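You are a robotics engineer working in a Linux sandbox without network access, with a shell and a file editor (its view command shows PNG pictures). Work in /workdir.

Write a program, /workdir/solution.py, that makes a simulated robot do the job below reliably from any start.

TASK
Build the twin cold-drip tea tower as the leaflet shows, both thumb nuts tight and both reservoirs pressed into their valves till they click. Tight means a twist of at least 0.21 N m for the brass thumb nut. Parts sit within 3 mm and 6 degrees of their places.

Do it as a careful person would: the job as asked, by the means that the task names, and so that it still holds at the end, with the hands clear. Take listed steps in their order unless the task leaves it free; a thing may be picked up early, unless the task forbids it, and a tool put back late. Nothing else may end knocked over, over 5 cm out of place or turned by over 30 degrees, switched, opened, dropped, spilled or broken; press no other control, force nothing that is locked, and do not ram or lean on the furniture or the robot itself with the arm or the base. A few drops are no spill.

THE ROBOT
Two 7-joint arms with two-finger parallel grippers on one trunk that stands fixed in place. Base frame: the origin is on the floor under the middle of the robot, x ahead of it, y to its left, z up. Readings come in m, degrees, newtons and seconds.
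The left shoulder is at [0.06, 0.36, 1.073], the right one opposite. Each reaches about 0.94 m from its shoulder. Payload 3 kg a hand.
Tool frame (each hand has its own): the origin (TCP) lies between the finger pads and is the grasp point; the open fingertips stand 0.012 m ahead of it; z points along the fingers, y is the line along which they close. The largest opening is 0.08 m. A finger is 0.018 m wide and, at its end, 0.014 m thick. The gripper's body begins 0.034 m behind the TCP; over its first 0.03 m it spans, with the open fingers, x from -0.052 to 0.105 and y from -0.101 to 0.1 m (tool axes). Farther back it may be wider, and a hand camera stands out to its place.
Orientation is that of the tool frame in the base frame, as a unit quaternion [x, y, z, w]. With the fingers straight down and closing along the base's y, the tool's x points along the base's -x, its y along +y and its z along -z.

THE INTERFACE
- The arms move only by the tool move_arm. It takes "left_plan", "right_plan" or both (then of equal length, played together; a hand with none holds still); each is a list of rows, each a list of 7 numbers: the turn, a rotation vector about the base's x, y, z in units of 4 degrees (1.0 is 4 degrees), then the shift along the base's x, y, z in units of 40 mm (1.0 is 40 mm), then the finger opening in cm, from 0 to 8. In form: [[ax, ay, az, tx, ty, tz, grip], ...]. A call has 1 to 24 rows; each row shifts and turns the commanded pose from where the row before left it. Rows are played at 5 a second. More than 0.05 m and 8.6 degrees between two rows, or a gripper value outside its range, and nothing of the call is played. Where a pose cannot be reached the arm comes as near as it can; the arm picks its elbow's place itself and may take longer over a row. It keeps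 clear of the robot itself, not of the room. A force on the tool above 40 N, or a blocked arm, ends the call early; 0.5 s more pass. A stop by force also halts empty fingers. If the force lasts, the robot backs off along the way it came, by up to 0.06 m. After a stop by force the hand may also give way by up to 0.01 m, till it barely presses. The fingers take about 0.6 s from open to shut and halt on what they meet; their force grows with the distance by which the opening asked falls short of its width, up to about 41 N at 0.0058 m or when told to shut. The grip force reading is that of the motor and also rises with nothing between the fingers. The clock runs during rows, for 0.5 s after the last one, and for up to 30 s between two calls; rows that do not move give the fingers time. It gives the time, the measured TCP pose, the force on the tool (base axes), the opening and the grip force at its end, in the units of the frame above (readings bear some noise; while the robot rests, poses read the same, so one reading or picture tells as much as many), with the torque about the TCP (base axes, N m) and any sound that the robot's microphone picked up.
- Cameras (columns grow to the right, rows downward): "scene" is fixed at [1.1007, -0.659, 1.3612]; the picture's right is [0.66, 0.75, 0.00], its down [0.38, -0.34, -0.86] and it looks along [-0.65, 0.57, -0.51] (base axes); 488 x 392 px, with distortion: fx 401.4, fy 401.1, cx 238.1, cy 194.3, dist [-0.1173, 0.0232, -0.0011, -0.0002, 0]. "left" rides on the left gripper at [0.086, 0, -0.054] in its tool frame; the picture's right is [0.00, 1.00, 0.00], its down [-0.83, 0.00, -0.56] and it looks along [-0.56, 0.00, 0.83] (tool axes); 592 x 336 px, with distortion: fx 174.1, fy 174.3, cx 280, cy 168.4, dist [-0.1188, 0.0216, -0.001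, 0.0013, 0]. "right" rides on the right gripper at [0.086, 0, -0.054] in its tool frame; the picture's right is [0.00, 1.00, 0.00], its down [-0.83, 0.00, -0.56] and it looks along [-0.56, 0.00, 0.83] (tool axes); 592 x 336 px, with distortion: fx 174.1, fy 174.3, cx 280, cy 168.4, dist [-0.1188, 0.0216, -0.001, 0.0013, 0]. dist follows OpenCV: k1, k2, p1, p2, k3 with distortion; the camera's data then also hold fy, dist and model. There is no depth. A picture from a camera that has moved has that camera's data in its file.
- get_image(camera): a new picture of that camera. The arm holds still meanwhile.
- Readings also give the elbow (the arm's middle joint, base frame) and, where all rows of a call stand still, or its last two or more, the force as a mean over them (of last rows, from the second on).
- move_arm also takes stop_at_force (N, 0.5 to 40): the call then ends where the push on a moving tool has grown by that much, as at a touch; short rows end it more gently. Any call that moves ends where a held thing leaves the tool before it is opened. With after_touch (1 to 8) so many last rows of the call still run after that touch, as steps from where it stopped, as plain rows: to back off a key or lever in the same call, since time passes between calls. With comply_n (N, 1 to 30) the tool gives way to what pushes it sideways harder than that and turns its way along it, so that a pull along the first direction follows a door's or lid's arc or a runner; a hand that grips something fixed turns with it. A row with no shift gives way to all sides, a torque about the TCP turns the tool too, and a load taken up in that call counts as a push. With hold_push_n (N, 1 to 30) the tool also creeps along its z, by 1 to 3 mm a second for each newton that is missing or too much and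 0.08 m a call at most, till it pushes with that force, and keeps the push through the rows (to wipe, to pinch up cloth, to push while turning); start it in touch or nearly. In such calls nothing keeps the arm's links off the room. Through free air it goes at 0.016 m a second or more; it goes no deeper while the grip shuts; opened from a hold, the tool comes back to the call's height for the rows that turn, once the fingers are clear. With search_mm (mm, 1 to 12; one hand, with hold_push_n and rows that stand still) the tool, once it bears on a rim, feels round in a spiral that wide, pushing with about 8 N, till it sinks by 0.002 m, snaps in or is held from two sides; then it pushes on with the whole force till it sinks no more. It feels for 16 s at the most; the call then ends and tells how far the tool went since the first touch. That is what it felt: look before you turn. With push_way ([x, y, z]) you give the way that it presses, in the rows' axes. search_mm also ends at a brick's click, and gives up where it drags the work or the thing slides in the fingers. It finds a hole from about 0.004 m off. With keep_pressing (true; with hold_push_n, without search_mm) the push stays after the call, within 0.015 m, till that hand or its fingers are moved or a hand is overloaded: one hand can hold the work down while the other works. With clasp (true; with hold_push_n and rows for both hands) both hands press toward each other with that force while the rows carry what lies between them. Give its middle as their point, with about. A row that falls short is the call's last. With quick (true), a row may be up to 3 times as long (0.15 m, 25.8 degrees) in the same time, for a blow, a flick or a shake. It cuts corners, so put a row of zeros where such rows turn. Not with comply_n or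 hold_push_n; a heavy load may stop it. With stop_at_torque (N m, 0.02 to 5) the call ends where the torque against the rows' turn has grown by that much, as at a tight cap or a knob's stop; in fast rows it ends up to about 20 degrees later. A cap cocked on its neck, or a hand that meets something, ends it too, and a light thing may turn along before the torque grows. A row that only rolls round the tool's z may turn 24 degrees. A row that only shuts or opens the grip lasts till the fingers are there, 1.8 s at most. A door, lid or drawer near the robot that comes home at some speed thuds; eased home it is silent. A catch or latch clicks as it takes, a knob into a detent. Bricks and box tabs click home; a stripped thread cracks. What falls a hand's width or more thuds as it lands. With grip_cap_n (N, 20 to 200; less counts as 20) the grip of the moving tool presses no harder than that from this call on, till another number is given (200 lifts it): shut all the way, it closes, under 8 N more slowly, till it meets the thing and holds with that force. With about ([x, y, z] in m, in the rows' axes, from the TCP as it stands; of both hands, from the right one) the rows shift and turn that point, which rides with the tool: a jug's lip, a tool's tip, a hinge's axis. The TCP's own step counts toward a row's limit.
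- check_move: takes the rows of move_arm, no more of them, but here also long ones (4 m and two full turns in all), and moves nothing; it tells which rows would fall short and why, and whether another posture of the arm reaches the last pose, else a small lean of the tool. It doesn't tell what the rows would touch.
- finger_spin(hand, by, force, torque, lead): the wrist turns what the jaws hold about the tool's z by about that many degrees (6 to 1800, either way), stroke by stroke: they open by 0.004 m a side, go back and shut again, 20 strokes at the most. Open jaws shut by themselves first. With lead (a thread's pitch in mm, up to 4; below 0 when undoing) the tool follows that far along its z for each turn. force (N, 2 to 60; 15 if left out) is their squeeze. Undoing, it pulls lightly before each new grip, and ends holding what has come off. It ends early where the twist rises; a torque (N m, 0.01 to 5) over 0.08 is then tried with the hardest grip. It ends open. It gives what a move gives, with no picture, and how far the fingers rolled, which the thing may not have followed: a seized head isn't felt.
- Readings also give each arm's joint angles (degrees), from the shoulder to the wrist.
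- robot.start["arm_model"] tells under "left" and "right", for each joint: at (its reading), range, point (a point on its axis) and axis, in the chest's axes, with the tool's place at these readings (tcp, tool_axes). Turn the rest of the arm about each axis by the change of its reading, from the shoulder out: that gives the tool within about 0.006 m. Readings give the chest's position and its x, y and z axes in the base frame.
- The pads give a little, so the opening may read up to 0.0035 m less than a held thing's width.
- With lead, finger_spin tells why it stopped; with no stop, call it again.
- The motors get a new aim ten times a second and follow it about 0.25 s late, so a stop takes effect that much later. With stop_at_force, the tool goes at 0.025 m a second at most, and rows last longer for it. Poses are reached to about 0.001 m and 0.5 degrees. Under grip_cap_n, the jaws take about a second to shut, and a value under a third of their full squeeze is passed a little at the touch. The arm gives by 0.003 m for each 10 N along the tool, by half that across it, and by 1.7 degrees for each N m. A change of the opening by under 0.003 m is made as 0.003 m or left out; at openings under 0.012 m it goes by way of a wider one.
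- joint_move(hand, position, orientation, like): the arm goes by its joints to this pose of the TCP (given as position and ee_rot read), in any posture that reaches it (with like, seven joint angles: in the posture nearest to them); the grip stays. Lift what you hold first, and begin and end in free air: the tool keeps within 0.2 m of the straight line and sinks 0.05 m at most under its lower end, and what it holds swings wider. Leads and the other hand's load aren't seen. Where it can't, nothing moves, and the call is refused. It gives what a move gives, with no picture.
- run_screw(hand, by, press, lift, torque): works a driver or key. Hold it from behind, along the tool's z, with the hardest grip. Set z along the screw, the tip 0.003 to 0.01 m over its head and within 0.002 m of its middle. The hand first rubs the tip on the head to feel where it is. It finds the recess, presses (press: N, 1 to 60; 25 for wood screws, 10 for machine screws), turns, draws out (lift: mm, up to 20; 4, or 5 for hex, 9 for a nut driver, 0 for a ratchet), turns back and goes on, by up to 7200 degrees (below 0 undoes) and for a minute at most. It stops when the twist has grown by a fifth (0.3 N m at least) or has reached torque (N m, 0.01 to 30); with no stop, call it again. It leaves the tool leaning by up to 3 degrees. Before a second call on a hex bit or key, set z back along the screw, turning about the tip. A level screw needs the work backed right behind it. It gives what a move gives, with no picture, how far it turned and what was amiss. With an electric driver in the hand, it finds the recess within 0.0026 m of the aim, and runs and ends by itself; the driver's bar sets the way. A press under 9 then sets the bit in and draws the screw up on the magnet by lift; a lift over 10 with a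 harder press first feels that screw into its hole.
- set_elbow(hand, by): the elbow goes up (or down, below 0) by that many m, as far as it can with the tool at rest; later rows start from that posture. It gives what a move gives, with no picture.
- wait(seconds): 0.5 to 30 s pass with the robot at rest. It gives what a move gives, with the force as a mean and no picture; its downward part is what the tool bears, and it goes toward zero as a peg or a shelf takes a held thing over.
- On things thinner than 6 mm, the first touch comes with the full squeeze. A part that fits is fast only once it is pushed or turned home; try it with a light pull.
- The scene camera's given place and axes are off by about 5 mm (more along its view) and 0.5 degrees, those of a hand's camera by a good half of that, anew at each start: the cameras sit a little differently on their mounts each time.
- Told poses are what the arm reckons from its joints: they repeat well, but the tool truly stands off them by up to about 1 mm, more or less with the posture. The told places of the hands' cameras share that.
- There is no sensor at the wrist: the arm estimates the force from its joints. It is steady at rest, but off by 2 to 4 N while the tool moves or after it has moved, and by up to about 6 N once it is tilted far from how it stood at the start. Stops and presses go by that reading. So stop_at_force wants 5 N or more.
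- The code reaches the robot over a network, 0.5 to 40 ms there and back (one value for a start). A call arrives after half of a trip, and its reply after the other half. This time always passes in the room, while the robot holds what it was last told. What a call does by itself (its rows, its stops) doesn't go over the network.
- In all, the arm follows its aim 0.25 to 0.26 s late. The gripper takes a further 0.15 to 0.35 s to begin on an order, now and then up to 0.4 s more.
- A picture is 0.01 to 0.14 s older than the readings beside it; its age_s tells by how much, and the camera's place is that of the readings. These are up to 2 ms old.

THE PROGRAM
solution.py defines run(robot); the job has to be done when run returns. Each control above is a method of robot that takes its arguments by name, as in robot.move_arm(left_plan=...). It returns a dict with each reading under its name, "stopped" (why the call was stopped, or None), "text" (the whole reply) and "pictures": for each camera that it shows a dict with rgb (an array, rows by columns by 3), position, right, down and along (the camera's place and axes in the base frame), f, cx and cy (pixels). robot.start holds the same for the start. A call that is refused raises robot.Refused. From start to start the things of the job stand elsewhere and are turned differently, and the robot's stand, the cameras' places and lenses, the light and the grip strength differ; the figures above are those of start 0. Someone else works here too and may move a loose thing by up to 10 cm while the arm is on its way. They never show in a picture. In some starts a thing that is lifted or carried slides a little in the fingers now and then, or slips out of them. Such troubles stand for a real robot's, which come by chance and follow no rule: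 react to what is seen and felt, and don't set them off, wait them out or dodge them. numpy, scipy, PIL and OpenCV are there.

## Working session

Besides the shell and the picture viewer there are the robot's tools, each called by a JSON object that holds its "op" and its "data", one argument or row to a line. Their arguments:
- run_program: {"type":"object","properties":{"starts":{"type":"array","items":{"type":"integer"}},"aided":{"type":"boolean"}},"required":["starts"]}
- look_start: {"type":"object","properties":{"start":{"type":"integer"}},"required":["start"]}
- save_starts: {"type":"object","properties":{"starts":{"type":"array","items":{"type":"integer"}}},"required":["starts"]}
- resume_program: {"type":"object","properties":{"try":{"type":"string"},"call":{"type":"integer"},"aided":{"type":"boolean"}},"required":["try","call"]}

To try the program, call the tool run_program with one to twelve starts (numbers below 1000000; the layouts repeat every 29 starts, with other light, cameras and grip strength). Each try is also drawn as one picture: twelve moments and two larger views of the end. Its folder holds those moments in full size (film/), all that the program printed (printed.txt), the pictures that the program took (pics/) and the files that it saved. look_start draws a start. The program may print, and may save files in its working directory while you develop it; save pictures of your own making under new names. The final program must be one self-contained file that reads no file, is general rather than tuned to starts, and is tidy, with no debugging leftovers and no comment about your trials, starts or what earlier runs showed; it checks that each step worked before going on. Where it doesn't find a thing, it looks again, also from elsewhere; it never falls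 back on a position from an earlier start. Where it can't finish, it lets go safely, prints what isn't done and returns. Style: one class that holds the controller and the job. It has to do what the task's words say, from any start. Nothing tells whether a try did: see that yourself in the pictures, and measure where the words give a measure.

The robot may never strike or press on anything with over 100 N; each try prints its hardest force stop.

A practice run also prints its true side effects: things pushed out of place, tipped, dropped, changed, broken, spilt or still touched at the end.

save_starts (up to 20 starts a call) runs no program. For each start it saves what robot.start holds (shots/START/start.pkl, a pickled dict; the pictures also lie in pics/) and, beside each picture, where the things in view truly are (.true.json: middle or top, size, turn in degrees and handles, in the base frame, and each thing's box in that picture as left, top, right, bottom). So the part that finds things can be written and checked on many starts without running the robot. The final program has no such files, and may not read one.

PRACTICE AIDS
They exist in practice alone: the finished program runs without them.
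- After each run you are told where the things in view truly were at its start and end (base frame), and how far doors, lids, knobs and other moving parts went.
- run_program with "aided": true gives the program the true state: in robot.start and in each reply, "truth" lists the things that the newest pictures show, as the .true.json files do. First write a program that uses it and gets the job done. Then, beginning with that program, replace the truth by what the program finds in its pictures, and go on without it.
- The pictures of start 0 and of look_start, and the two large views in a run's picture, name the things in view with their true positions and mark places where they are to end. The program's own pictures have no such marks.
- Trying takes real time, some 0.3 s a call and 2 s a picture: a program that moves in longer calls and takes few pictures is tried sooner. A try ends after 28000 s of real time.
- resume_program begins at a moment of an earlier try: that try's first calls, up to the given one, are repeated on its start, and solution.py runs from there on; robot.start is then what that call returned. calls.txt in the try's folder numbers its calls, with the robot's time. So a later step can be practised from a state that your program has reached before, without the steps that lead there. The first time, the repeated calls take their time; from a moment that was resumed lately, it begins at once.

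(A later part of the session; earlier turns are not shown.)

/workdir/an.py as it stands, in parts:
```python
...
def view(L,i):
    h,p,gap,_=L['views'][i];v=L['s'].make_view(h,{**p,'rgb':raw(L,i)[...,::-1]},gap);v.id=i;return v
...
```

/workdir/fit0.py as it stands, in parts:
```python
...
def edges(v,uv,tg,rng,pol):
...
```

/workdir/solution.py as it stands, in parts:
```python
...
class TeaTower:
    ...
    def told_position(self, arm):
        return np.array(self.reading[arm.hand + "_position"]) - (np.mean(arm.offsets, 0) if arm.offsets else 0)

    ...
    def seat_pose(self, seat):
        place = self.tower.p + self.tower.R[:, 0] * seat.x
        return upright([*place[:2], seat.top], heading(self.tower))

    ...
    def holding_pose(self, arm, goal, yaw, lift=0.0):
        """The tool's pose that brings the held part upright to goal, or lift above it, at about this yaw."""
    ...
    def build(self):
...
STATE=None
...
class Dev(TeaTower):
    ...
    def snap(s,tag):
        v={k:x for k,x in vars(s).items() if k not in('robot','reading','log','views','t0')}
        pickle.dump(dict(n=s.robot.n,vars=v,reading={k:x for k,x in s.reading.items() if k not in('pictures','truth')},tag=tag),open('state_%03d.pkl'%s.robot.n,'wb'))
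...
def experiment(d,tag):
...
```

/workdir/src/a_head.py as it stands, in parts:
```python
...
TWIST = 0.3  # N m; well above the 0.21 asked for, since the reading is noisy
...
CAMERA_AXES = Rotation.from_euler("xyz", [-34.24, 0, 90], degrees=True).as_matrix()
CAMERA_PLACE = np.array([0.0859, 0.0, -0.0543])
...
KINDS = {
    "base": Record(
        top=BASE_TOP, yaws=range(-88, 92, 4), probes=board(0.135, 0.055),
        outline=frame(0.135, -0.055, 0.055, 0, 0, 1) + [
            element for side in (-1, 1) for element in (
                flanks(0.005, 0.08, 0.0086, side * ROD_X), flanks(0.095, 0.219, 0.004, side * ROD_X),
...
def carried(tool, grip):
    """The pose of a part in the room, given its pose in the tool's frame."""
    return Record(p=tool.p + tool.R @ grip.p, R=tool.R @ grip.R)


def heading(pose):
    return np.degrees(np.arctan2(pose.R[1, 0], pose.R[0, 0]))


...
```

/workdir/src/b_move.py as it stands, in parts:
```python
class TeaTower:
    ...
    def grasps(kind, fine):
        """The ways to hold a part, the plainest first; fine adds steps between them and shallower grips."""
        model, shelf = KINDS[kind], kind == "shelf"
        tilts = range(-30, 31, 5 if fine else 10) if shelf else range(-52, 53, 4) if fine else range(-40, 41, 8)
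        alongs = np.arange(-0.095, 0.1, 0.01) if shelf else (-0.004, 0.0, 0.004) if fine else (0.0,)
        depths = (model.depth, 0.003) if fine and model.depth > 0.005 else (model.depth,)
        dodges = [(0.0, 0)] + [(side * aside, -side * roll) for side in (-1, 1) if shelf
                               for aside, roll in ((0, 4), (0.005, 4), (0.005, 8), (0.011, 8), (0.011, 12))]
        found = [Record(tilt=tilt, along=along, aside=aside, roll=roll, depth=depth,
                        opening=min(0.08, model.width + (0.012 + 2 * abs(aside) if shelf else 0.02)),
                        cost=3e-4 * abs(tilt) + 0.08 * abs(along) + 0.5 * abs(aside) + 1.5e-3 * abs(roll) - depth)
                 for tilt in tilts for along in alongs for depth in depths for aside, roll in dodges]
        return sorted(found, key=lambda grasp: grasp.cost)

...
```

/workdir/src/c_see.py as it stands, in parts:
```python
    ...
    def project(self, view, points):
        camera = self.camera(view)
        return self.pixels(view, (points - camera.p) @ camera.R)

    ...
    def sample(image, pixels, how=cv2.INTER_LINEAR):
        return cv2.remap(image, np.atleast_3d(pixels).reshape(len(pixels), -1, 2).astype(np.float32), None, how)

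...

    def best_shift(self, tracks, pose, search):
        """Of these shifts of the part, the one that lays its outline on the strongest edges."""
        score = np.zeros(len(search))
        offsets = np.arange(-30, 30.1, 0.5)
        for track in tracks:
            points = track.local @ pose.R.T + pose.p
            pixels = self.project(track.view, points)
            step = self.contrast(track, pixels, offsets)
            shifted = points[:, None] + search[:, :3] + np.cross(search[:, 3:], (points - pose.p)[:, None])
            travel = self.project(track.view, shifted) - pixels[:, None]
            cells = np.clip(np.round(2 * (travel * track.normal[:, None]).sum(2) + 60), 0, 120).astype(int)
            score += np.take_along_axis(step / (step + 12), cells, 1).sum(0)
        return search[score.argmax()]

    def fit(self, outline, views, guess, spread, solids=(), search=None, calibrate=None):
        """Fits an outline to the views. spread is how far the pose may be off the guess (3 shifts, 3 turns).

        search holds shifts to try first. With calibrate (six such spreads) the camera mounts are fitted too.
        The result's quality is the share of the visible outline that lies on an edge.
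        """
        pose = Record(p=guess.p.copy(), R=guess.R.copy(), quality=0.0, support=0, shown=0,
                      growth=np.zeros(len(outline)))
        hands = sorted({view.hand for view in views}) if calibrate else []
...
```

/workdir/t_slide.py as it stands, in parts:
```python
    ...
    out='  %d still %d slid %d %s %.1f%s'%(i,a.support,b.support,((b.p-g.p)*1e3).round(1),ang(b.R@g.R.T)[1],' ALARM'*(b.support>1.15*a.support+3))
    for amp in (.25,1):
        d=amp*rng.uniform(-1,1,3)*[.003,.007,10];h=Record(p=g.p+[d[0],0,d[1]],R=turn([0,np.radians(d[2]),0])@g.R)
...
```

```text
  447 still 73 slid 77 [-0.7  0.   0.4] 0.2 | [-0.7 -0.5 -2.1] 23/77 err [-0.7  0.4] 0.2 | [ 0.9 -3.2  4.1] 14/77 err [-0.6  0.3] 0.3 0.3s
  449 still 76 slid 77 [-0.4  0.   0.2] 0.2 | [ 0.7 -1.3  1.8] 15/77 err [-0.4  0.2] 0.2 | [-2.6 -1.7 -1.4] 18/77 err [-0.5  0.2] 0.2 0.4s
valve 486 dots 109 of 108
  490 still 94 slid 93 [ 0.1 -0.  -0.1] -0.1 | [-0.   1.7  1.4] 5/94 err [ 0.1 -0.1] -0.1 | [-1.1 -3.2  7.3] 15/94 err [ 0.1 -0.1] -0.1 0.5s
  493 still 87 slid 88 [ 0.1 -0.  -0.1] -0.0 | [ 0.6  0.  -0.8] 80/89 err [0.6 0. ] -0.8 | [ 3.  -2.6 -6.3] 46/90 err [ 0.2 -0.1] -0.0 0.4s
  495 still 84 slid 84 [ 0.2 -0.  -0.1] -0.1 | [0.6 1.1 0.8] 12/84 err [ 0.2 -0.1] -0.1 | [2.8 6.  5. ] 23/84 err [ 0.2 -0.1] -0.1 0.5s
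valve 513 dots 93 of 109
  517 still 72 slid 72 [ 0.1  0.  -0. ] -0.1 | [ 0.5 -0.9 -1.8] 47/73 err [ 0.1 -0. ] -0.1 | [ 1.   3.  -6.7] 17/72 err [ 0.1 -0. ] -0.2 0.4s
  520 still 73 slid 73 [ 0. -0. -0.] -0.3 | [-0.2  1.4  0.3] 17/73 err [ 0. -0.] -0.3 | [ 0.5 -4.3  0.5] 21/72 err [ 0.1 -0.1] -0.2 0.5s
  522 still 81 slid 82 [ 0.1 -0.  -0. ] -0.2 | [ 0.  -1.4  2.4] 13/82 err [ 0.1 -0.1] -0.2 | [ 0.4 -6.9  5.5] 22/81 err [ 0.2 -0.1] -0.2 0.4s
reservoir 540 dots 242 of 255
  544 still 207 slid 206 [-0.  -0.1 -0. ] -0.1 | [ 0.7  0.3 -0.9] 157/207 err [-0. -0.] -0.1 | [-1.9  2.4 -6.1] 84/207 err [-0. -0.] -0.1 1.3s
  547 still 187 slid 196 [ 0.4 -0.1 -0.2] 0.1 | [0.1 0.4 2.3] 68/195 err [ 0.3 -0.2] 0.1 | [-2.6 -0.   4.9] 98/195 err [ 0.3 -0.2] 0.1 1.3s
  549 still 201 slid 200 [ 0.3 -0.  -0.2] 0.1 | [-0.5 -0.4 -2.2] 124/201 err [ 0.3 -0.2] 0.1 | [ 1.4 -5.8 -2.1] 55/137 err [ 2.6 -2.4] -1.0 1.0s
reservoir 585 dots 276 of 278
  589 still 207 slid 202 [-3.7 -0.1  1.8] 0.4 | [ 0.6 -0.1  2.1] 69/203 err [-3.1  1.8] -0.3 | [ 1.6  5.8 -7.5] 75/202 err [-3.1  1.8] -0.3 1.5s
  592 still 211 slid 213 [-3.3 -0.   1.9] -0.3 | [-0.6 -1.5  1.8] 56/212 err [-3.3  1.9] -0.3 | [ 0.8 -0.  -6.7] 50/210 err [-3.6  1.8] 0.4 1.4s
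  594 still 201 slid 213 [-3.5 -0.   2. ] -0.3 | [ 0.3 -0.6  1.1] 158/213 err [-3.5  2. ] -0.3 | [-0.2  0.1  5.8] 60/212 err [-3.5  2. ] -0.3 1.3s
lid 614 dots 133 of 144
  618 still 90 slid 85 [ 0.3  0.  -0.5] -2.9 | [-0.6  0.3 -1.5] 90/84 err [-0.6  0.3] -1.5 | [ 1.8 -0.2  9.8] 44/95 err [ 0.  -0.2] -1.1 0.6s
  620 still 94 slid 91 [-0.2 -0.   0.1] -0.7 | [-0.5  1.6  1.5] 48/92 err [-0.2  0.1] -0.7 | [-0.1  4.4  2.1] 31/91 err [-0.2  0.2] -0.7 0.6s
  622 still 83 slid 60 [ 3.2  0.  -0.5] -12.1 | [ 0.2  1.4 -2.2] 47/58 err [ 3.2 -0.5] -12.1 | [ 2.  -1.7 -3.5] 43/58 err [ 3.2 -0.5] -12.1 0.6s
lid 639 dots 135 of 145
  643 still 91 slid 91 [ 0.8  0.  -1. ] -1.6 | [ 0.7  1.  -0.1] 48/91 err [ 0.8 -1. ] -1.6 | [-0.5  5.3 -8.3] 48/92 err [ 0.7 -1. ] -1.7 0.8s
  646 still 94 slid 93 [ 0.8 -0.1 -1. ] -2.0 | [0.3 1.  1.5] 33/99 err [0.1 0. ] -1.0 | [-1.1  4.2 -5.5] 17/94 err [ 0.7 -0.8] -1.9 0.6s
  648 still 90 slid 90 [ 0.7 -0.1 -1. ] -1.7 | [-0.2 -0.3  0.2] 78/89 err [-0.2 -0.3] 0.2 | [ -2.3  -1.3 -10. ] 41/91 err [ 0.8 -1. ] -1.8 0.6s
1  shel:l,t0,a35,s0,r0,g5 shel:l,t-10,a-95,s-5,r4,g4 nut:r,t-24,g7 nut:r,t-24,g5 T29
2  shel:l,t10,a15,s0,r4,g3 shel:l,t0,a5,s0,r0,g5 nut:r,t-16,g7 nut:r,t-24,g7 T31
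4  shel:l,t0,a35,s0,r0,g5 shel:l,t10,a95,s0,r0,g7 nut:r,t16,g7 nut:r,t-24,g7 T30
5  shel:l,t0,a25,s0,r0,g5 shel:l,t0,a-5,s0,r0,g5 nut:r,t16,g7 nut:r,t24,g7 T28
6  shel:l,t10,a25,s0,r0,g3 shel:l,t0,a5,s0,r0,g5 nut:r,t-16,g7 nut:r,t-24,g7 T30
7  shel:l,t20,a-5,s-5,r4,g3 shel:l,t0,a5,s-11,r12,g29 nut:r,t-8,g7 nut:r,t-8,g7 T25
8  shel:l,t0,a35,s0,r0,g5 shel:l,t0,a-5,s0,r0,g5 nut:r,t16,g7 T28
9  shel:l,t0,a25,s0,r0,g5 shel:l,t0,a5,s0,r0,g5 nut:r,t-24,g7 T27
11  shel:l,t10,a25,s0,r4,g2 shel:l,t0,a-5,s0,r0,g5 nut:l,t24,g7 nut:r,t-16,g7 T36
18  <T [652. 219.] yaw-181 pt[-12.  92. -66.] ob10[573. 106.  27. 832.]> shel:l,t0,a35,s0,r0,g2 spac:r,t-40,g10 shel:l,t10,a95,s-5,r4,g3 nut:r,t-8,g7 nut:r,t-8,g7 T27
19  shel:l,t0,a25,s0,r0,g5 shel:l,t0,a5,s0,r0,g5 nut:r,t24,g7 T28
20  shel:l,t0,a35,s0,r0,g5 shel:l,t10,a95,s0,r0,g7 nut:r,t-16,g7 T28
21  <T [599. 258.] yaw-3 pt[-10.  92. -44.] ob0[532. 316.   0. 740.]> shel:l,t10,a25,s0,r0,g2 shel:l,t0,a5,s0,r0,g5 nut:r,t-24,g7 T30
22  shel:l,t0,a25,s0,r0,g5 filt:r,t-40,g6 shel:l,t0,a5,s0,r0,g5 nut:r,t-16,g7 T28
23  shel:l,t0,a25,s0,r0,g5 shel:l,t0,a15,s0,r0,g5 nut:r,t-8,g7 nut:r,t-24,g7 T28
24  shel:l,t0,a25,s0,r0,g5 shel:l,t-10,a-95,s0,r0,g7 nut:r,t-8,g7 nut:r,t24,g7 T30
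25  shel:l,t0,a35,s0,r0,g5 shel:l,t10,a95,s0,r0,g7 nut:r,t-8,g7 nut:r,t-24,g7 T29
26  shel:l,t0,a45,s0,r0,g3 shel:l,t10,a95,s-5,r4,g4 nut:r,t-8,g7 nut:r,t-24,g7 T37
```

```bash
cd /workdir; export OMP_NUM_THREADS=1
python - <<'E'
s=open('src/c_see.py').read()
a=s.index('    def best_shift(');b=s.index('    def fit(')
s=s[:a]+'''    def best_shift(self, tracks, pose, search):
        """Of these shifts of the part, the one that lays its outline on the strongest edges."""
        score, turns = np.zeros(len(search)), Rotation.from_rotvec(search[:, 3:]).as_matrix()
        for track in tracks:
            points = np.einsum("hij,pj->phi", turns, track.local @ pose.R.T, optimize=True) + search[:, :3] + pose.p
            pixels = self.project(track.view, points)
            across, down = (self.sample(cv2.Sobel(track.view.image, -1, *order, scale=0.125), pixels)
                            for order in ((1, 0), (0, 1)))
            step = across * np.float32(track.normal[:, :1, None]) + down * np.float32(track.normal[:, 1:, None])
            step = np.linalg.norm(step, axis=2) * (track.shade[:, None] * step.sum(2) <= 0)
            score += (step / (step + 9) * self.sample(track.view.free, pixels, cv2.INTER_NEAREST)).sum(0)
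        return search[score.argmax()]

'''+s[b:]
open('src/c_see.py','w').write(s)
s=open('src/b_move.py').read()
s=s.replace('cost=3e-4 * abs(tilt)','cost=5e-4 * abs(tilt)')
open('src/b_move.py','w').write(s)
E
sed -i 's/for amp in (.25,1):/for amp in (1,1):/' t_slide.py
python t_slide.py 016 018 | cut -c1-170; cat v/planA.txt v/planB.txt | grep -E "^(13|15|17|27|28)"
```

```text
shelf 104 dots 242 of 242
brew glass 141 dots 226 of 239
  145 still 180 slid 182 [-0.2 -0.   0.1] -0.2 | [ 0.8 -3.2 -9.2] 39/182 err [-0.2  0.1] -0.2 | [-2.9  4.4  8.3] 51/182 err [-0.2  0.1] -0.2 1.0s
  148 still 166 slid 163 [-0.1  0.   0. ] -0.2 | [0.6 3.2 0.9] 45/166 err [-0.1  0. ] -0.2 | [ 2.6  4.4 -9.9] 61/167 err [-0.1  0. ] -0.2 0.7s
  150 still 166 slid 166 [-0.1 -0.   0. ] -0.2 | [ 2.1 -6.5  4.6] 27/167 err [-0.1  0. ] -0.2 | [-1.9  5.1  0.8] 44/166 err [-0.1  0.1] -0.2 0.7s
brew glass 169 dots 233 of 243
  173 still 192 slid 195 [-0.1 -0.1  0. ] -0.1 | [-1.2 -1.1 -9.4] 47/195 err [-0.1  0. ] -0.1 | [-2.3  2.4  2.9] 70/195 err [-0.1  0. ] -0.1 0.9s
  176 still 177 slid 173 [ 0.4  0.1 -0.2] 0.1 | [ 0.7 -1.6  9.9] 42/174 err [ 0.4 -0.2] 0.2 | [2.9 2.6 3. ] 30/174 err [ 0.4 -0.3] 0.2 0.8s
  178 still 183 slid 187 [-0.2  0.   0.1] -0.1 | [ 1.1 -1.6 -7.3] 80/187 err [-0.2  0.1] -0.1 | [ 1.3  0.4 -3.8] 78/187 err [-0.2  0.1] -0.1 1.4s
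filter 198 dots 101 of 101
  202 still 83 slid 81 [-0.3  0.   0.2] 0.1 | [-0.1  5.5  8.7] 23/81 err [-0.5  0.3] 0.1 | [-0.9  1.  -3.6] 22/81 err [-0.4  0.2] 0.1 0.7s
  205 still 81 slid 84 [ 0.8  0.1 -0.5] -0.3 | [ 0.6 -2.3 -2.2] 22/83 err [ 0.9 -0.6] -0.4 | [ 2.3 -3.8  2.5] 26/83 err [ 1.  -0.6] -0.4 0.6s
  207 still 77 slid 82 [ 2.   0.1 -1.1] -0.6 | [-2.5  4.7  5.7] 40/81 err [ 1.6 -0.9] -0.5 | [-1.6  5.3 -8.8] 23/82 err [ 1.8 -1. ] -0.6 0.7s
filter 228 dots 121 of 130
  232 still 107 slid 94 [-3.9 -0.   3.2] 2.0 | [-1.  -4.9 -1. ] 20/107 err [ 0.2 -0.2] -0.3 | [ 1.8 -3.8 -9. ] 24/108 err [ 0.2 -0.2] -0.3 0.7s
  235 still 105 slid 106 [ 0.2 -0.  -0.2] -0.2 | [-0.6 -4.2 -8.2] 14/106 err [ 0.2 -0.2] -0.3 | [ 0.5 -2.8  3.4] 38/106 err [ 0.2 -0.2] -0.2 0.8s
  237 still 104 slid 100 [0.2 0.  0.8] -0.9 | [-1.8  6.2 -2.7] 42/98 err [0.2 0.8] -0.9 | [-2.4  1.8  8.5] 33/98 err [0.2 0.8] -0.8 0.8s
  244 still 29 slid 75 [ 3.1  0.  -3.5] -1.8 ALARM | [-0.4  6.4 -0. ] 38/76 err [ 3.  -3.5] -1.8 | [-0.4  1.7  9.9] 24/77 err [ 3.  -3.5] -1.7 0.8s
  248 still 25 slid 56 [ 3.4 -0.  -2.4] -4.6 ALARM | [ 2.7 -0.6  5.2] 34/56 err [ 3.4 -2.4] -4.6 | [-0.   0.4  5.7] 26/56 err [ 3.4 -2.4] -4.6 0.7s
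spacer 265 dots 143 of 152
  271 still 103 slid 109 [ 1.4  0.  -1. ] -0.8 | [-0.5  3.3  4.2] 65/111 err [ 1.2 -0.9] -0.7 | [ 2.6 -5.4  4.6] 34/109 err [ 1.7 -1.2] -1.0 0.9s
  274 still 101 slid 104 [ 1.2  0.  -0.9] -0.8 | [ 2.6  6.6 -9.7] 28/104 err [ 1.2 -0.9] -0.8 | [2.2 6.7 9.1] 30/105 err [ 0.8 -0.6] -0.5 0.9s
  276 still 106 slid 106 [-0.   0.1  0. ] 0.1 | [-2.1  6.6  7.8] 42/94 err [-4.  2.] 2.7 | [ 1.9 -0.3 -5.4] 54/108 err [ 0.7 -0.5] -0.3 0.9s
spacer 298 dots 118 of 124
  304 still 82 slid 85 [ 0.1  0.  -0. ] 0.1 | [ 1.8  5.9 -4.7] 44/84 err [ 0. -0.] 0.1 | [ 0.2 -0.8  8.6] 33/85 err [ 0.1 -0.1] 0.1 0.7s
  307 still 86 slid 88 [ 0.3  0.  -0.2] 0.1 | [-2.8  3.2  2.3] 55/88 err [ 0. -0.] 0.1 | [-2.8  3.1 -9.7] 27/86 err [ 0. -0.] -0.0 0.9s
  309 still 85 slid 85 [ 0.5 -0.  -0.3] 0.1 | [1.5 0.2 8.6] 39/84 err [ 0.5 -0.3] 0.1 | [-2.6  4.8 -8.7] 15/84 err [ 0.2 -0.1] 0.1 0.7s
shelf 331 dots 214 of 214
nut 368 dots 85 of 94
  374 still 67 slid 71 [-0.8  0.   0.5] -0.2 | [-0.9 -1.   9.3] 18/71 err [-0.7  0.4] -0.1 | [ 0.4 -3.4 -5.2] 7/71 err [-0.7  0.5] -0.2 0.5s
  377 still 74 slid 78 [-0.9  0.   0.6] -0.2 | [ 2.3 -3.8 -7.5] 17/78 err [-0.9  0.5] -0.2 | [-1.3  1.2  1.1] 47/78 err [-1.   0.6] -0.2 0.6s
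  379 still 75 slid 78 [-0.8  0.   0.5] -0.1 | [ 1.9  0.8 -4.2] 7/77 err [-0.8  0.5] -0.1 | [-0.5  4.5  2.5] 11/79 err [-0.9  0.6] -0.1 0.6s
nut 418 dots 98 of 98
  423 still 81 slid 83 [-0.6  0.   0.5] -0.3 | [ 2.8 -1.8  1.1] 42/85 err [-0.5  0.4] -0.2 | [ 0.6  4.9 -7.1] 21/83 err [-0.8  0.6] -0.5 0.7s
nut 438 dots 89 of 93
  444 still 65 slid 71 [-0.7 -0.   0.4] 0.1 | [-0.6  5.7 -9.1] 10/71 err [-0.9  0.6] -0.1 | [ 1.9 -1.2  6.6] 25/71 err [-0.6  0.3] 0.2 0.6s
  447 still 73 slid 77 [-0.7  0.   0.4] 0.2 | [-2.9 -1.9 -8.4] 20/77 err [-0.8  0.5] 0.1 | [ 0.9 -3.2  4.1] 14/77 err [-0.6  0.3] 0.3 0.6s
  449 still 76 slid 77 [-0.4  0.   0.2] 0.2 | [ 2.7 -5.2  7.3] 18/77 err [-0.2  0.1] 0.4 | [-2.6 -1.7 -1.4] 18/77 err [-0.5  0.3] 0.2 0.6s
valve 486 dots 109 of 108
  490 still 94 slid 93 [ 0.1 -0.  -0.1] -0.1 | [-0.1  6.7  5.5] 10/93 err [ 0.1 -0.1] -0.1 | [-1.1 -3.2  7.3] 15/94 err [ 0.1 -0.1] -0.1 0.8s
  493 still 87 slid 88 [ 0.1 -0.  -0.1] -0.0 | [ 2.3  0.1 -3.1] 23/89 err [ 0.1 -0.1] -0.0 | [ 3.  -2.6 -6.3] 46/90 err [ 0.2 -0.1] -0.0 0.7s
  495 still 84 slid 84 [ 0.2 -0.  -0.1] -0.1 | [2.3 4.4 3.4] 16/84 err [ 0.2 -0.1] -0.1 | [2.8 6.  5. ] 23/84 err [ 0.2 -0.1] -0.1 0.6s
valve 513 dots 93 of 109
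  517 still 72 slid 72 [ 0.1  0.  -0. ] -0.1 | [ 2.2 -3.5 -7.2] 19/71 err [ 0.1 -0.1] -0.1 | [ 1.   3.  -6.7] 17/72 err [ 0.1 -0. ] -0.2 0.6s
  520 still 73 slid 73 [ 0. -0. -0.] -0.3 | [-0.6  5.7  1.2] 26/73 err [ 0. -0.] -0.3 | [ 0.5 -4.3  0.5] 21/72 err [ 0.1 -0.1] -0.3 0.7s
  522 still 81 slid 82 [ 0.1 -0.  -0. ] -0.2 | [ 0.1 -5.8  9.6] 20/81 err [ 0.1 -0.1] -0.2 | [ 0.4 -6.9  5.5] 22/82 err [ 0.1 -0.1] -0.2 0.6s
reservoir 540 dots 242 of 255
  544 still 207 slid 206 [-0.  -0.1 -0. ] -0.1 | [ 2.9  1.3 -3.6] 87/207 err [-0. -0.] -0.1 | [-1.9  2.4 -6.1] 84/207 err [-0. -0.] -0.1 1.9s
  547 still 187 slid 196 [ 0.4 -0.1 -0.2] 0.1 | [0.5 1.4 9.2] 33/196 err [ 0.3 -0.2] 0.1 | [-2.6 -0.   4.9] 98/194 err [ 0.3 -0.2] 0.1 1.5s
  549 still 201 slid 200 [ 0.3 -0.  -0.2] 0.1 | [-1.9 -1.6 -8.7] 56/202 err [ 0.3 -0.2] 0.1 | [ 1.4 -5.8 -2.1] 55/203 err [ 0.3 -0.2] 0.1 1.7s
reservoir 585 dots 276 of 278
  589 still 207 slid 201 [-3.6 -0.1  1.7] 0.4 | [ 2.2 -0.4  8.3] 64/200 err [-3.1  1.8] -0.3 | [ 1.6  5.8 -7.5] 75/203 err [-3.1  1.8] -0.3 1.7s
  592 still 211 slid 213 [-3.3 -0.   1.9] -0.3 | [-2.6 -6.   7.4] 25/211 err [-3.3  1.9] -0.3 | [ 0.8 -0.  -6.7] 50/211 err [-3.3  1.9] -0.3 1.7s
  594 still 201 slid 213 [-3.5 -0.   2. ] -0.3 | [ 1.  -2.5  4.2] 95/211 err [-3.5  2. ] -0.3 | [-0.2  0.1  5.8] 60/212 err [-3.5  2. ] -0.3 1.0s
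lid 614 dots 133 of 144
  618 still 90 slid 86 [ 0.3  0.  -0.5] -2.9 | [-2.4  1.1 -6.1] 45/86 err [ 0.3 -0.5] -2.9 | [ 1.8 -0.2  9.8] 44/96 err [ 0.  -0.2] -1.1 0.5s
  620 still 94 slid 90 [-0.2 -0.   0.1] -0.7 | [-1.9  6.5  6. ] 34/92 err [-0.2  0.2] -0.7 | [-0.1  4.4  2.1] 31/91 err [-0.2  0.1] -0.7 0.4s
  622 still 83 slid 46 [ 3.  -0.1  0.8] -7.5 | [ 0.9  5.8 -8.7] 33/73 err [6.  5.6] -24.9 | [ 2.  -1.7 -3.5] 43/69 err [2.6 8. ] -18.9 0.4s
lid 639 dots 135 of 145
  643 still 91 slid 91 [ 0.8  0.  -1. ] -1.6 | [ 3.   3.9 -0.3] 34/91 err [ 0.8 -1. ] -1.6 | [-0.5  5.3 -8.3] 48/93 err [ 0.7 -1. ] -1.7 0.4s
  646 still 94 slid 94 [ 0.6 -0.1 -0.7] -1.8 | [1.3 4.  6. ] 53/98 err [0.1 0.1] -0.8 | [-1.1  4.2 -5.5] 17/94 err [ 0.7 -0.8] -1.9 0.4s
  648 still 90 slid 90 [ 0.7 -0.1 -1. ] -1.7 | [-0.8 -1.2  0.8] 27/91 err [ 0.7 -0.9] -1.8 | [ -2.3  -1.3 -10. ] 41/91 err [ 0.8 -1. ] -1.8 0.4s
13  shel:l,t0,a25,s0,r0,g5 shel:l,t0,a-35,s0,r0,g5 nut:r,t-16,g7 nut:r,t-24,g7 T36
15  shel:l,t0,a25,s0,r0,g5 shel:l,t-10,a-95,s0,r4,g16 nut:r,t-8,g7 T34
27  shel:l,t0,a45,s0,r0,g5 shel:l,t-10,a-95,s0,r0,g4 nut:r,t-24,g7 T37
28  shel:l,t0,a25,s0,r0,g5 filt:r,t-40,g5 shel:l,t0,a45,s0,r0,g5 nut:r,t-8,g7 T42
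```

```bash
cd /workdir; export OMP_NUM_THREADS=1
cat > src/z_dev.py <<'E'


import pickle, time, base64, zlib, traceback, sys
np.set_printoptions(precision=2,suppress=True,linewidth=200)
NAMES={'beaker':'glass beaker','shelf':'tower shelf','brew glass':'amber brew glass','filter':'white filter','spacer':'brass spacer','nut':'brass thumb nut','valve':'black drip valve','reservoir':'blue reservoir','lid':'wooden lid'}
class Proxy:
    def __init__(s,r,n): s.r=r;s.n=n;s.start=r.start;s.Refused=r.Refused;s.calls=[];s.pic=None;s.truth=None
    def __getattr__(s,name):
        f=getattr(s.r,name)
        def g(**k):
            res=f(**k);s.n+=1
            if name=='get_image': s.pic=res['pictures'][k['camera']];s.truth=res.get('truth')
            else:
                s.calls.append((s.n,name,k,{a:b for a,b in res.items() if a not in('pictures','text','truth')}))
                extra=[l for l in res['text'].split('\n') if not l.startswith(('t:','left','right','chest','truth'))]
                if extra and not(len(extra)==1 and res['stopped'] and 'as much as was asked' in res['stopped']): print('   #%d %s:'%(s.n,name),' | '.join(extra)[:400])
            return res
        return g
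def ang(R): return Rotation.from_matrix(R).as_rotvec(degrees=True)
def middle(kind,pose): return pose.p-pose.R[:,2]*KINDS[kind].solids[-1][2]/2
class Dev(TeaTower):
    def __init__(s,robot,state=None):
        st=pickle.loads(zlib.decompress(base64.b64decode(state))) if state else None
        s.log=[];s.views={};s.t0=time.time();s.said={}
        robot=Proxy(robot,st['n'] if st else 0)
        super().__init__(robot)if not st else None
        if st:
            s.robot=robot;s.reading={**st['reading'],**robot.start};s.__dict__.update(st['vars'])
    def snap(s,tag):
        v={k:x for k,x in vars(s).items() if k not in('robot','reading','log','views','t0')}
        pickle.dump(dict(n=s.robot.n,vars=v,reading={k:x for k,x in s.reading.items() if k not in('pictures','truth')},tag=tag),open('state_%03d.pkl'%s.robot.n,'wb'))
    def make_view(s,hand,picture,gap):
        v=super().make_view(hand,picture,gap);v.id=s.robot.n
        s.views[v.id]=(hand,{k:x for k,x in picture.items() if k!='rgb'},gap,s.robot.truth)
        return v
    def look(s,arm):
        p,a=arm.p.copy(),np.array(arm.angles,float);v=super().look(arm)
        s.log.append(dict(what='look',id=v.id,by=sys._getframe(1).f_code.co_name,sent=(p,a),got=(v.p,arm.angles),held=arm.held and pickle.loads(pickle.dumps(arm.held)),elbow=s.reading[arm.hand+'_elbow'],joints=s.reading[arm.hand+'_joint angles'],
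            loose=pickle.loads(pickle.dumps(s.loose)),seats=pickle.loads(pickle.dumps(s.seats)),tower=s.tower,mount=pickle.loads(pickle.dumps(arm.mount))))
        for t in s.robot.truth or []:
            kind=[k for k in NAMES if NAMES[k]==t['name']]
            if not kind or s.work_area is None: continue
            kind=kind[0];known=[middle(kind,p.pose) for p in s.loose if p.kind==kind]+[middle(kind,s.seat_pose(x)) for x in s.seats if x.kind==kind and x.filled]+[middle(kind,carried(v,arm.held.grip)) for _ in [0] if arm.held and arm.held.kind==kind]
            d=min([np.linalg.norm(k-t['centre']) for k in known],default=1)
            key=(kind,*np.round(np.array(t['centre'])*200))
            if (d>0.011 or t['tilt']>4) and key not in s.said and not(kind=='nut' and t['centre'][2]>0.97):
                s.said[key]=1;print('  !TRUTH #%d'%v.id,kind,t['centre'],'tilt',t['tilt'],'off %.0f'%(d*1e3))
        return v
    def check_grip(s,arm,view):
        g=arm.held.grip;super().check_grip(arm,view);h=arm.held;w=carried(view,h.grip);m=middle(h.kind,w)
        T=[t for t in s.robot.truth or [] if t['name']==NAMES[h.kind]]
        t=min(T,key=lambda t:np.linalg.norm(m-t['centre'])) if T else None
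        ch=np.linalg.norm(g.p-h.grip.p)>5e-4 or np.linalg.norm(ang(g.R@h.grip.R.T))>1
        print('   %s #%d'%('!SLID' if ch else 'grip',view.id),(h.grip.p*1e3).round(1),'tilt %.1f'%np.degrees(np.arccos(min(1,w.R[2,2]))),'w%.1f'%(1e3*s.reading[arm.hand+'_grip_width']),*(('true-belief',((t['centre']-m)@view.R*1e3).round(1),'tilt',t['tilt']) if t else ()))
    def fit(s,outline,views,guess,spread,solids=(),search=None,calibrate=None):
        mounts={h:Record(p=a.mount.p.copy(),R=a.mount.R.copy()) for h,a in s.arms.items()}
        r=super().fit(outline,views,guess,spread,solids,search,calibrate)
        by=sys._getframe(1).f_code.co_name
        if by=='locate': by=sys._getframe(2).f_code.co_name+'.locate'
        if not by.startswith(('<list','find_parts.')) and views:
            s.log.append(dict(what='fit',by=by,outline=outline,views=[(v.id,v.p,v.R,v.load) for v in views],guess=Record(p=guess.p,R=guess.R),spread=spread,solids=solids,search=search,calibrate=calibrate,result=r,mounts=mounts))
            print('     %-12s #%d'%(by,views[-1].id),'p',(r.p*1000).round(1),'d',((r.p-guess.p)*1000).round(1),ang(r.R@guess.R.T).round(2),'q%.2f n%d'%(r.quality,r.support))
        return r
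    def lower(s,arm,height,step,force=6,**k):
        z=arm.p[2];r=super().lower(arm,height,step,force,**k)
        print('   lower #%d %.1f->%.1f at %.1f %s'%(s.robot.n,z*1e3,height*1e3,s.told_position(arm)[2]*1e3,'TOUCH' if r else ''),'F',s.reading[arm.hand+'_wrist_force'],'M',s.reading[arm.hand+'_moment'],*(['w%.1f'%(1e3*s.reading[arm.hand+'_grip_width'])]))
        return r
    def set_fingers(s,arm,o,*a,**k):
        w=super().set_fingers(arm,o,*a,**k);print('   fingers %.1f -> %.1f gf %s'%(o*1e3,w*1e3,s.reading[arm.hand+'_grasp_force']));return w
    def survey(s,*a):
        super().survey(*a)
        print('SURVEY #%d tower'%s.robot.n,(s.tower.p*1000).round(1),round(heading(s.tower),2),' '.join('%s(%.0f,%.0f)'%(p.kind[:4],*p.pose.p[:2]*1000) for p in s.loose))
        for h,a in s.arms.items(): print(' mount',h,(a.mount.p-CAMERA_PLACE)*1000,ang(a.mount.R@CAMERA_AXES.T))
    def next_move(s):
        s.snap(('step',))
        if sum(x.filled for x in s.seats)>=STOP: return False
        return super().next_move()
    def approach(s,P,*a):
        g=P.grasp;print('TAKE #%d t%.0f real%.0f'%(s.robot.n,s.reading['t'],time.time()-s.t0),P.part.kind,P.arm.hand,(P.part.pose.p*1000).round(),'tilt',g.tilt,'along %.0f aside %.0f'%(g.along*1e3,g.aside*1e3),'roll',g.roll,'yaws %.0f %.0f'%(P.take_yaw,P.put_yaw),'gap %.1f'%(P.gap*1000),'spot %s'%(P.spot.p*1e3).round() if P.spot else '')
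        return super().approach(P,*a)
    def insert(s,arm,goal,yaw):
        print('   home %.1f'%(1e3*s.holding_pose(arm,goal,yaw)[0][2]));return super().insert(arm,goal,yaw)
    def fit_in(s,arm,seat,yaw):
        s.snap(('fit_in',arm.hand,[i for i,x in enumerate(s.seats) if x is seat][0],yaw));print(' FIT #%d'%s.robot.n,seat.kind,seat.x);return super().fit_in(arm,seat,yaw)
    def free_hands(s):
        s.snap(('setback',));return super().free_hands()
    def bears_twist(s,arm):
        n=len(s.robot.calls);r=super().bears_twist(arm);print('  TWIST',r,[c[3][arm.hand+'_moment'][2] for c in s.robot.calls[n:]]);return r
    def tighten(s,arm,seat):
        if SKIP: seat.fast=True;return
        super().tighten(arm,seat);print('  NUT short %.1f z %.1f'%(seat.short*1e3,arm.p[2]*1e3),seat.fast)
def run(robot):
    d=Dev(robot,STATE)
    try:
        tag=pickle.loads(zlib.decompress(base64.b64decode(STATE)))['tag'] if STATE else ('setback',)
        if 'experiment' in globals(): experiment(d,tag)
        else:
            if tag[0]=='fit_in': d.fit_in(d.arms[tag[1]],d.seats[tag[2]],tag[3])
            if tag[0]!='setback':
                sv=d.survey
                def once(): d.survey=sv
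                d.survey=once
            d.build()
    except Exception: traceback.print_exc(file=sys.stdout)
    print('END #%d t%.0f real%.0f'%(d.robot.n,d.reading['t'],time.time()-d.t0),'filled',sum(x.filled for x in d.seats))
    pickle.dump(dict(log=d.log,views=d.views,calls=d.robot.calls),open('log.pkl','wb'))
E
sed -i "s/if k not in('robot','reading','log','views','t0')/if k not in('robot','reading','log','views','t0','survey')/" src/z_dev.py
cat > build.py <<'E'
import sys,glob,zlib,base64
src=open('/workdir/src/a_head.py').read()+''.join(open(f).read() for f in sorted(glob.glob('/workdir/src/[b-y]_*.py')))
if sys.argv[1:2]==['final']:
    src=src.rstrip()+'\n\n\ndef run(robot):\n    TeaTower(robot).build()\n'
else:
    st=[a for a in sys.argv[1:] if a.endswith('.pkl')];ex=[a for a in sys.argv[1:] if a.endswith('.py')]
    src+='\nSTOP=99;SKIP=0\n'+''.join(a+'\n' for a in sys.argv[1:] if '=' in a)
    src+='\nSTATE=%r\n'%(base64.b64encode(zlib.compress(open(st[0],'rb').read())) if st else None)+open('/workdir/src/z_dev.py').read()+''.join(open(e).read() for e in ex)
compile(src,'s','exec');open('/workdir/solution.py','w').write(src)
E
python build.py STOP=10 && python -m pyflakes solution.py 2>/dev/null | head; cat v/planA.txt | tail -1; mkdir -p v/old; cp v/det*.pkl v/old/; time python t_det.py 22 7
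```

```text
17  shel:l,t0,a35,s0,r0,g5 shel:l,t0,a5,s0,r0,g5 nut:r,t-24,g7 T31
22  beak 2/0 q32/25 shel 54/1 q97/27 brew 2/0 q48/29 filt 59/4 q83/28 spac 32/0 q85/37 nut 56/4 q81/41 valv 43/3 q83/25 rese 17/2 q45/30 lid 33/0 q77/27
7  beak 16/0 q45/19 shel 61/1 q98/21 brew 2/0 q60/26 filt 52/1 q82/24 spac 52/0 q86/40 nut 52/2 q85/30 valv 45/3 q90/22 rese 12/2 q47/28 lid 33/0 q79/30
real	0m21.457s
user	0m20.901s
sys	0m0.685s
```

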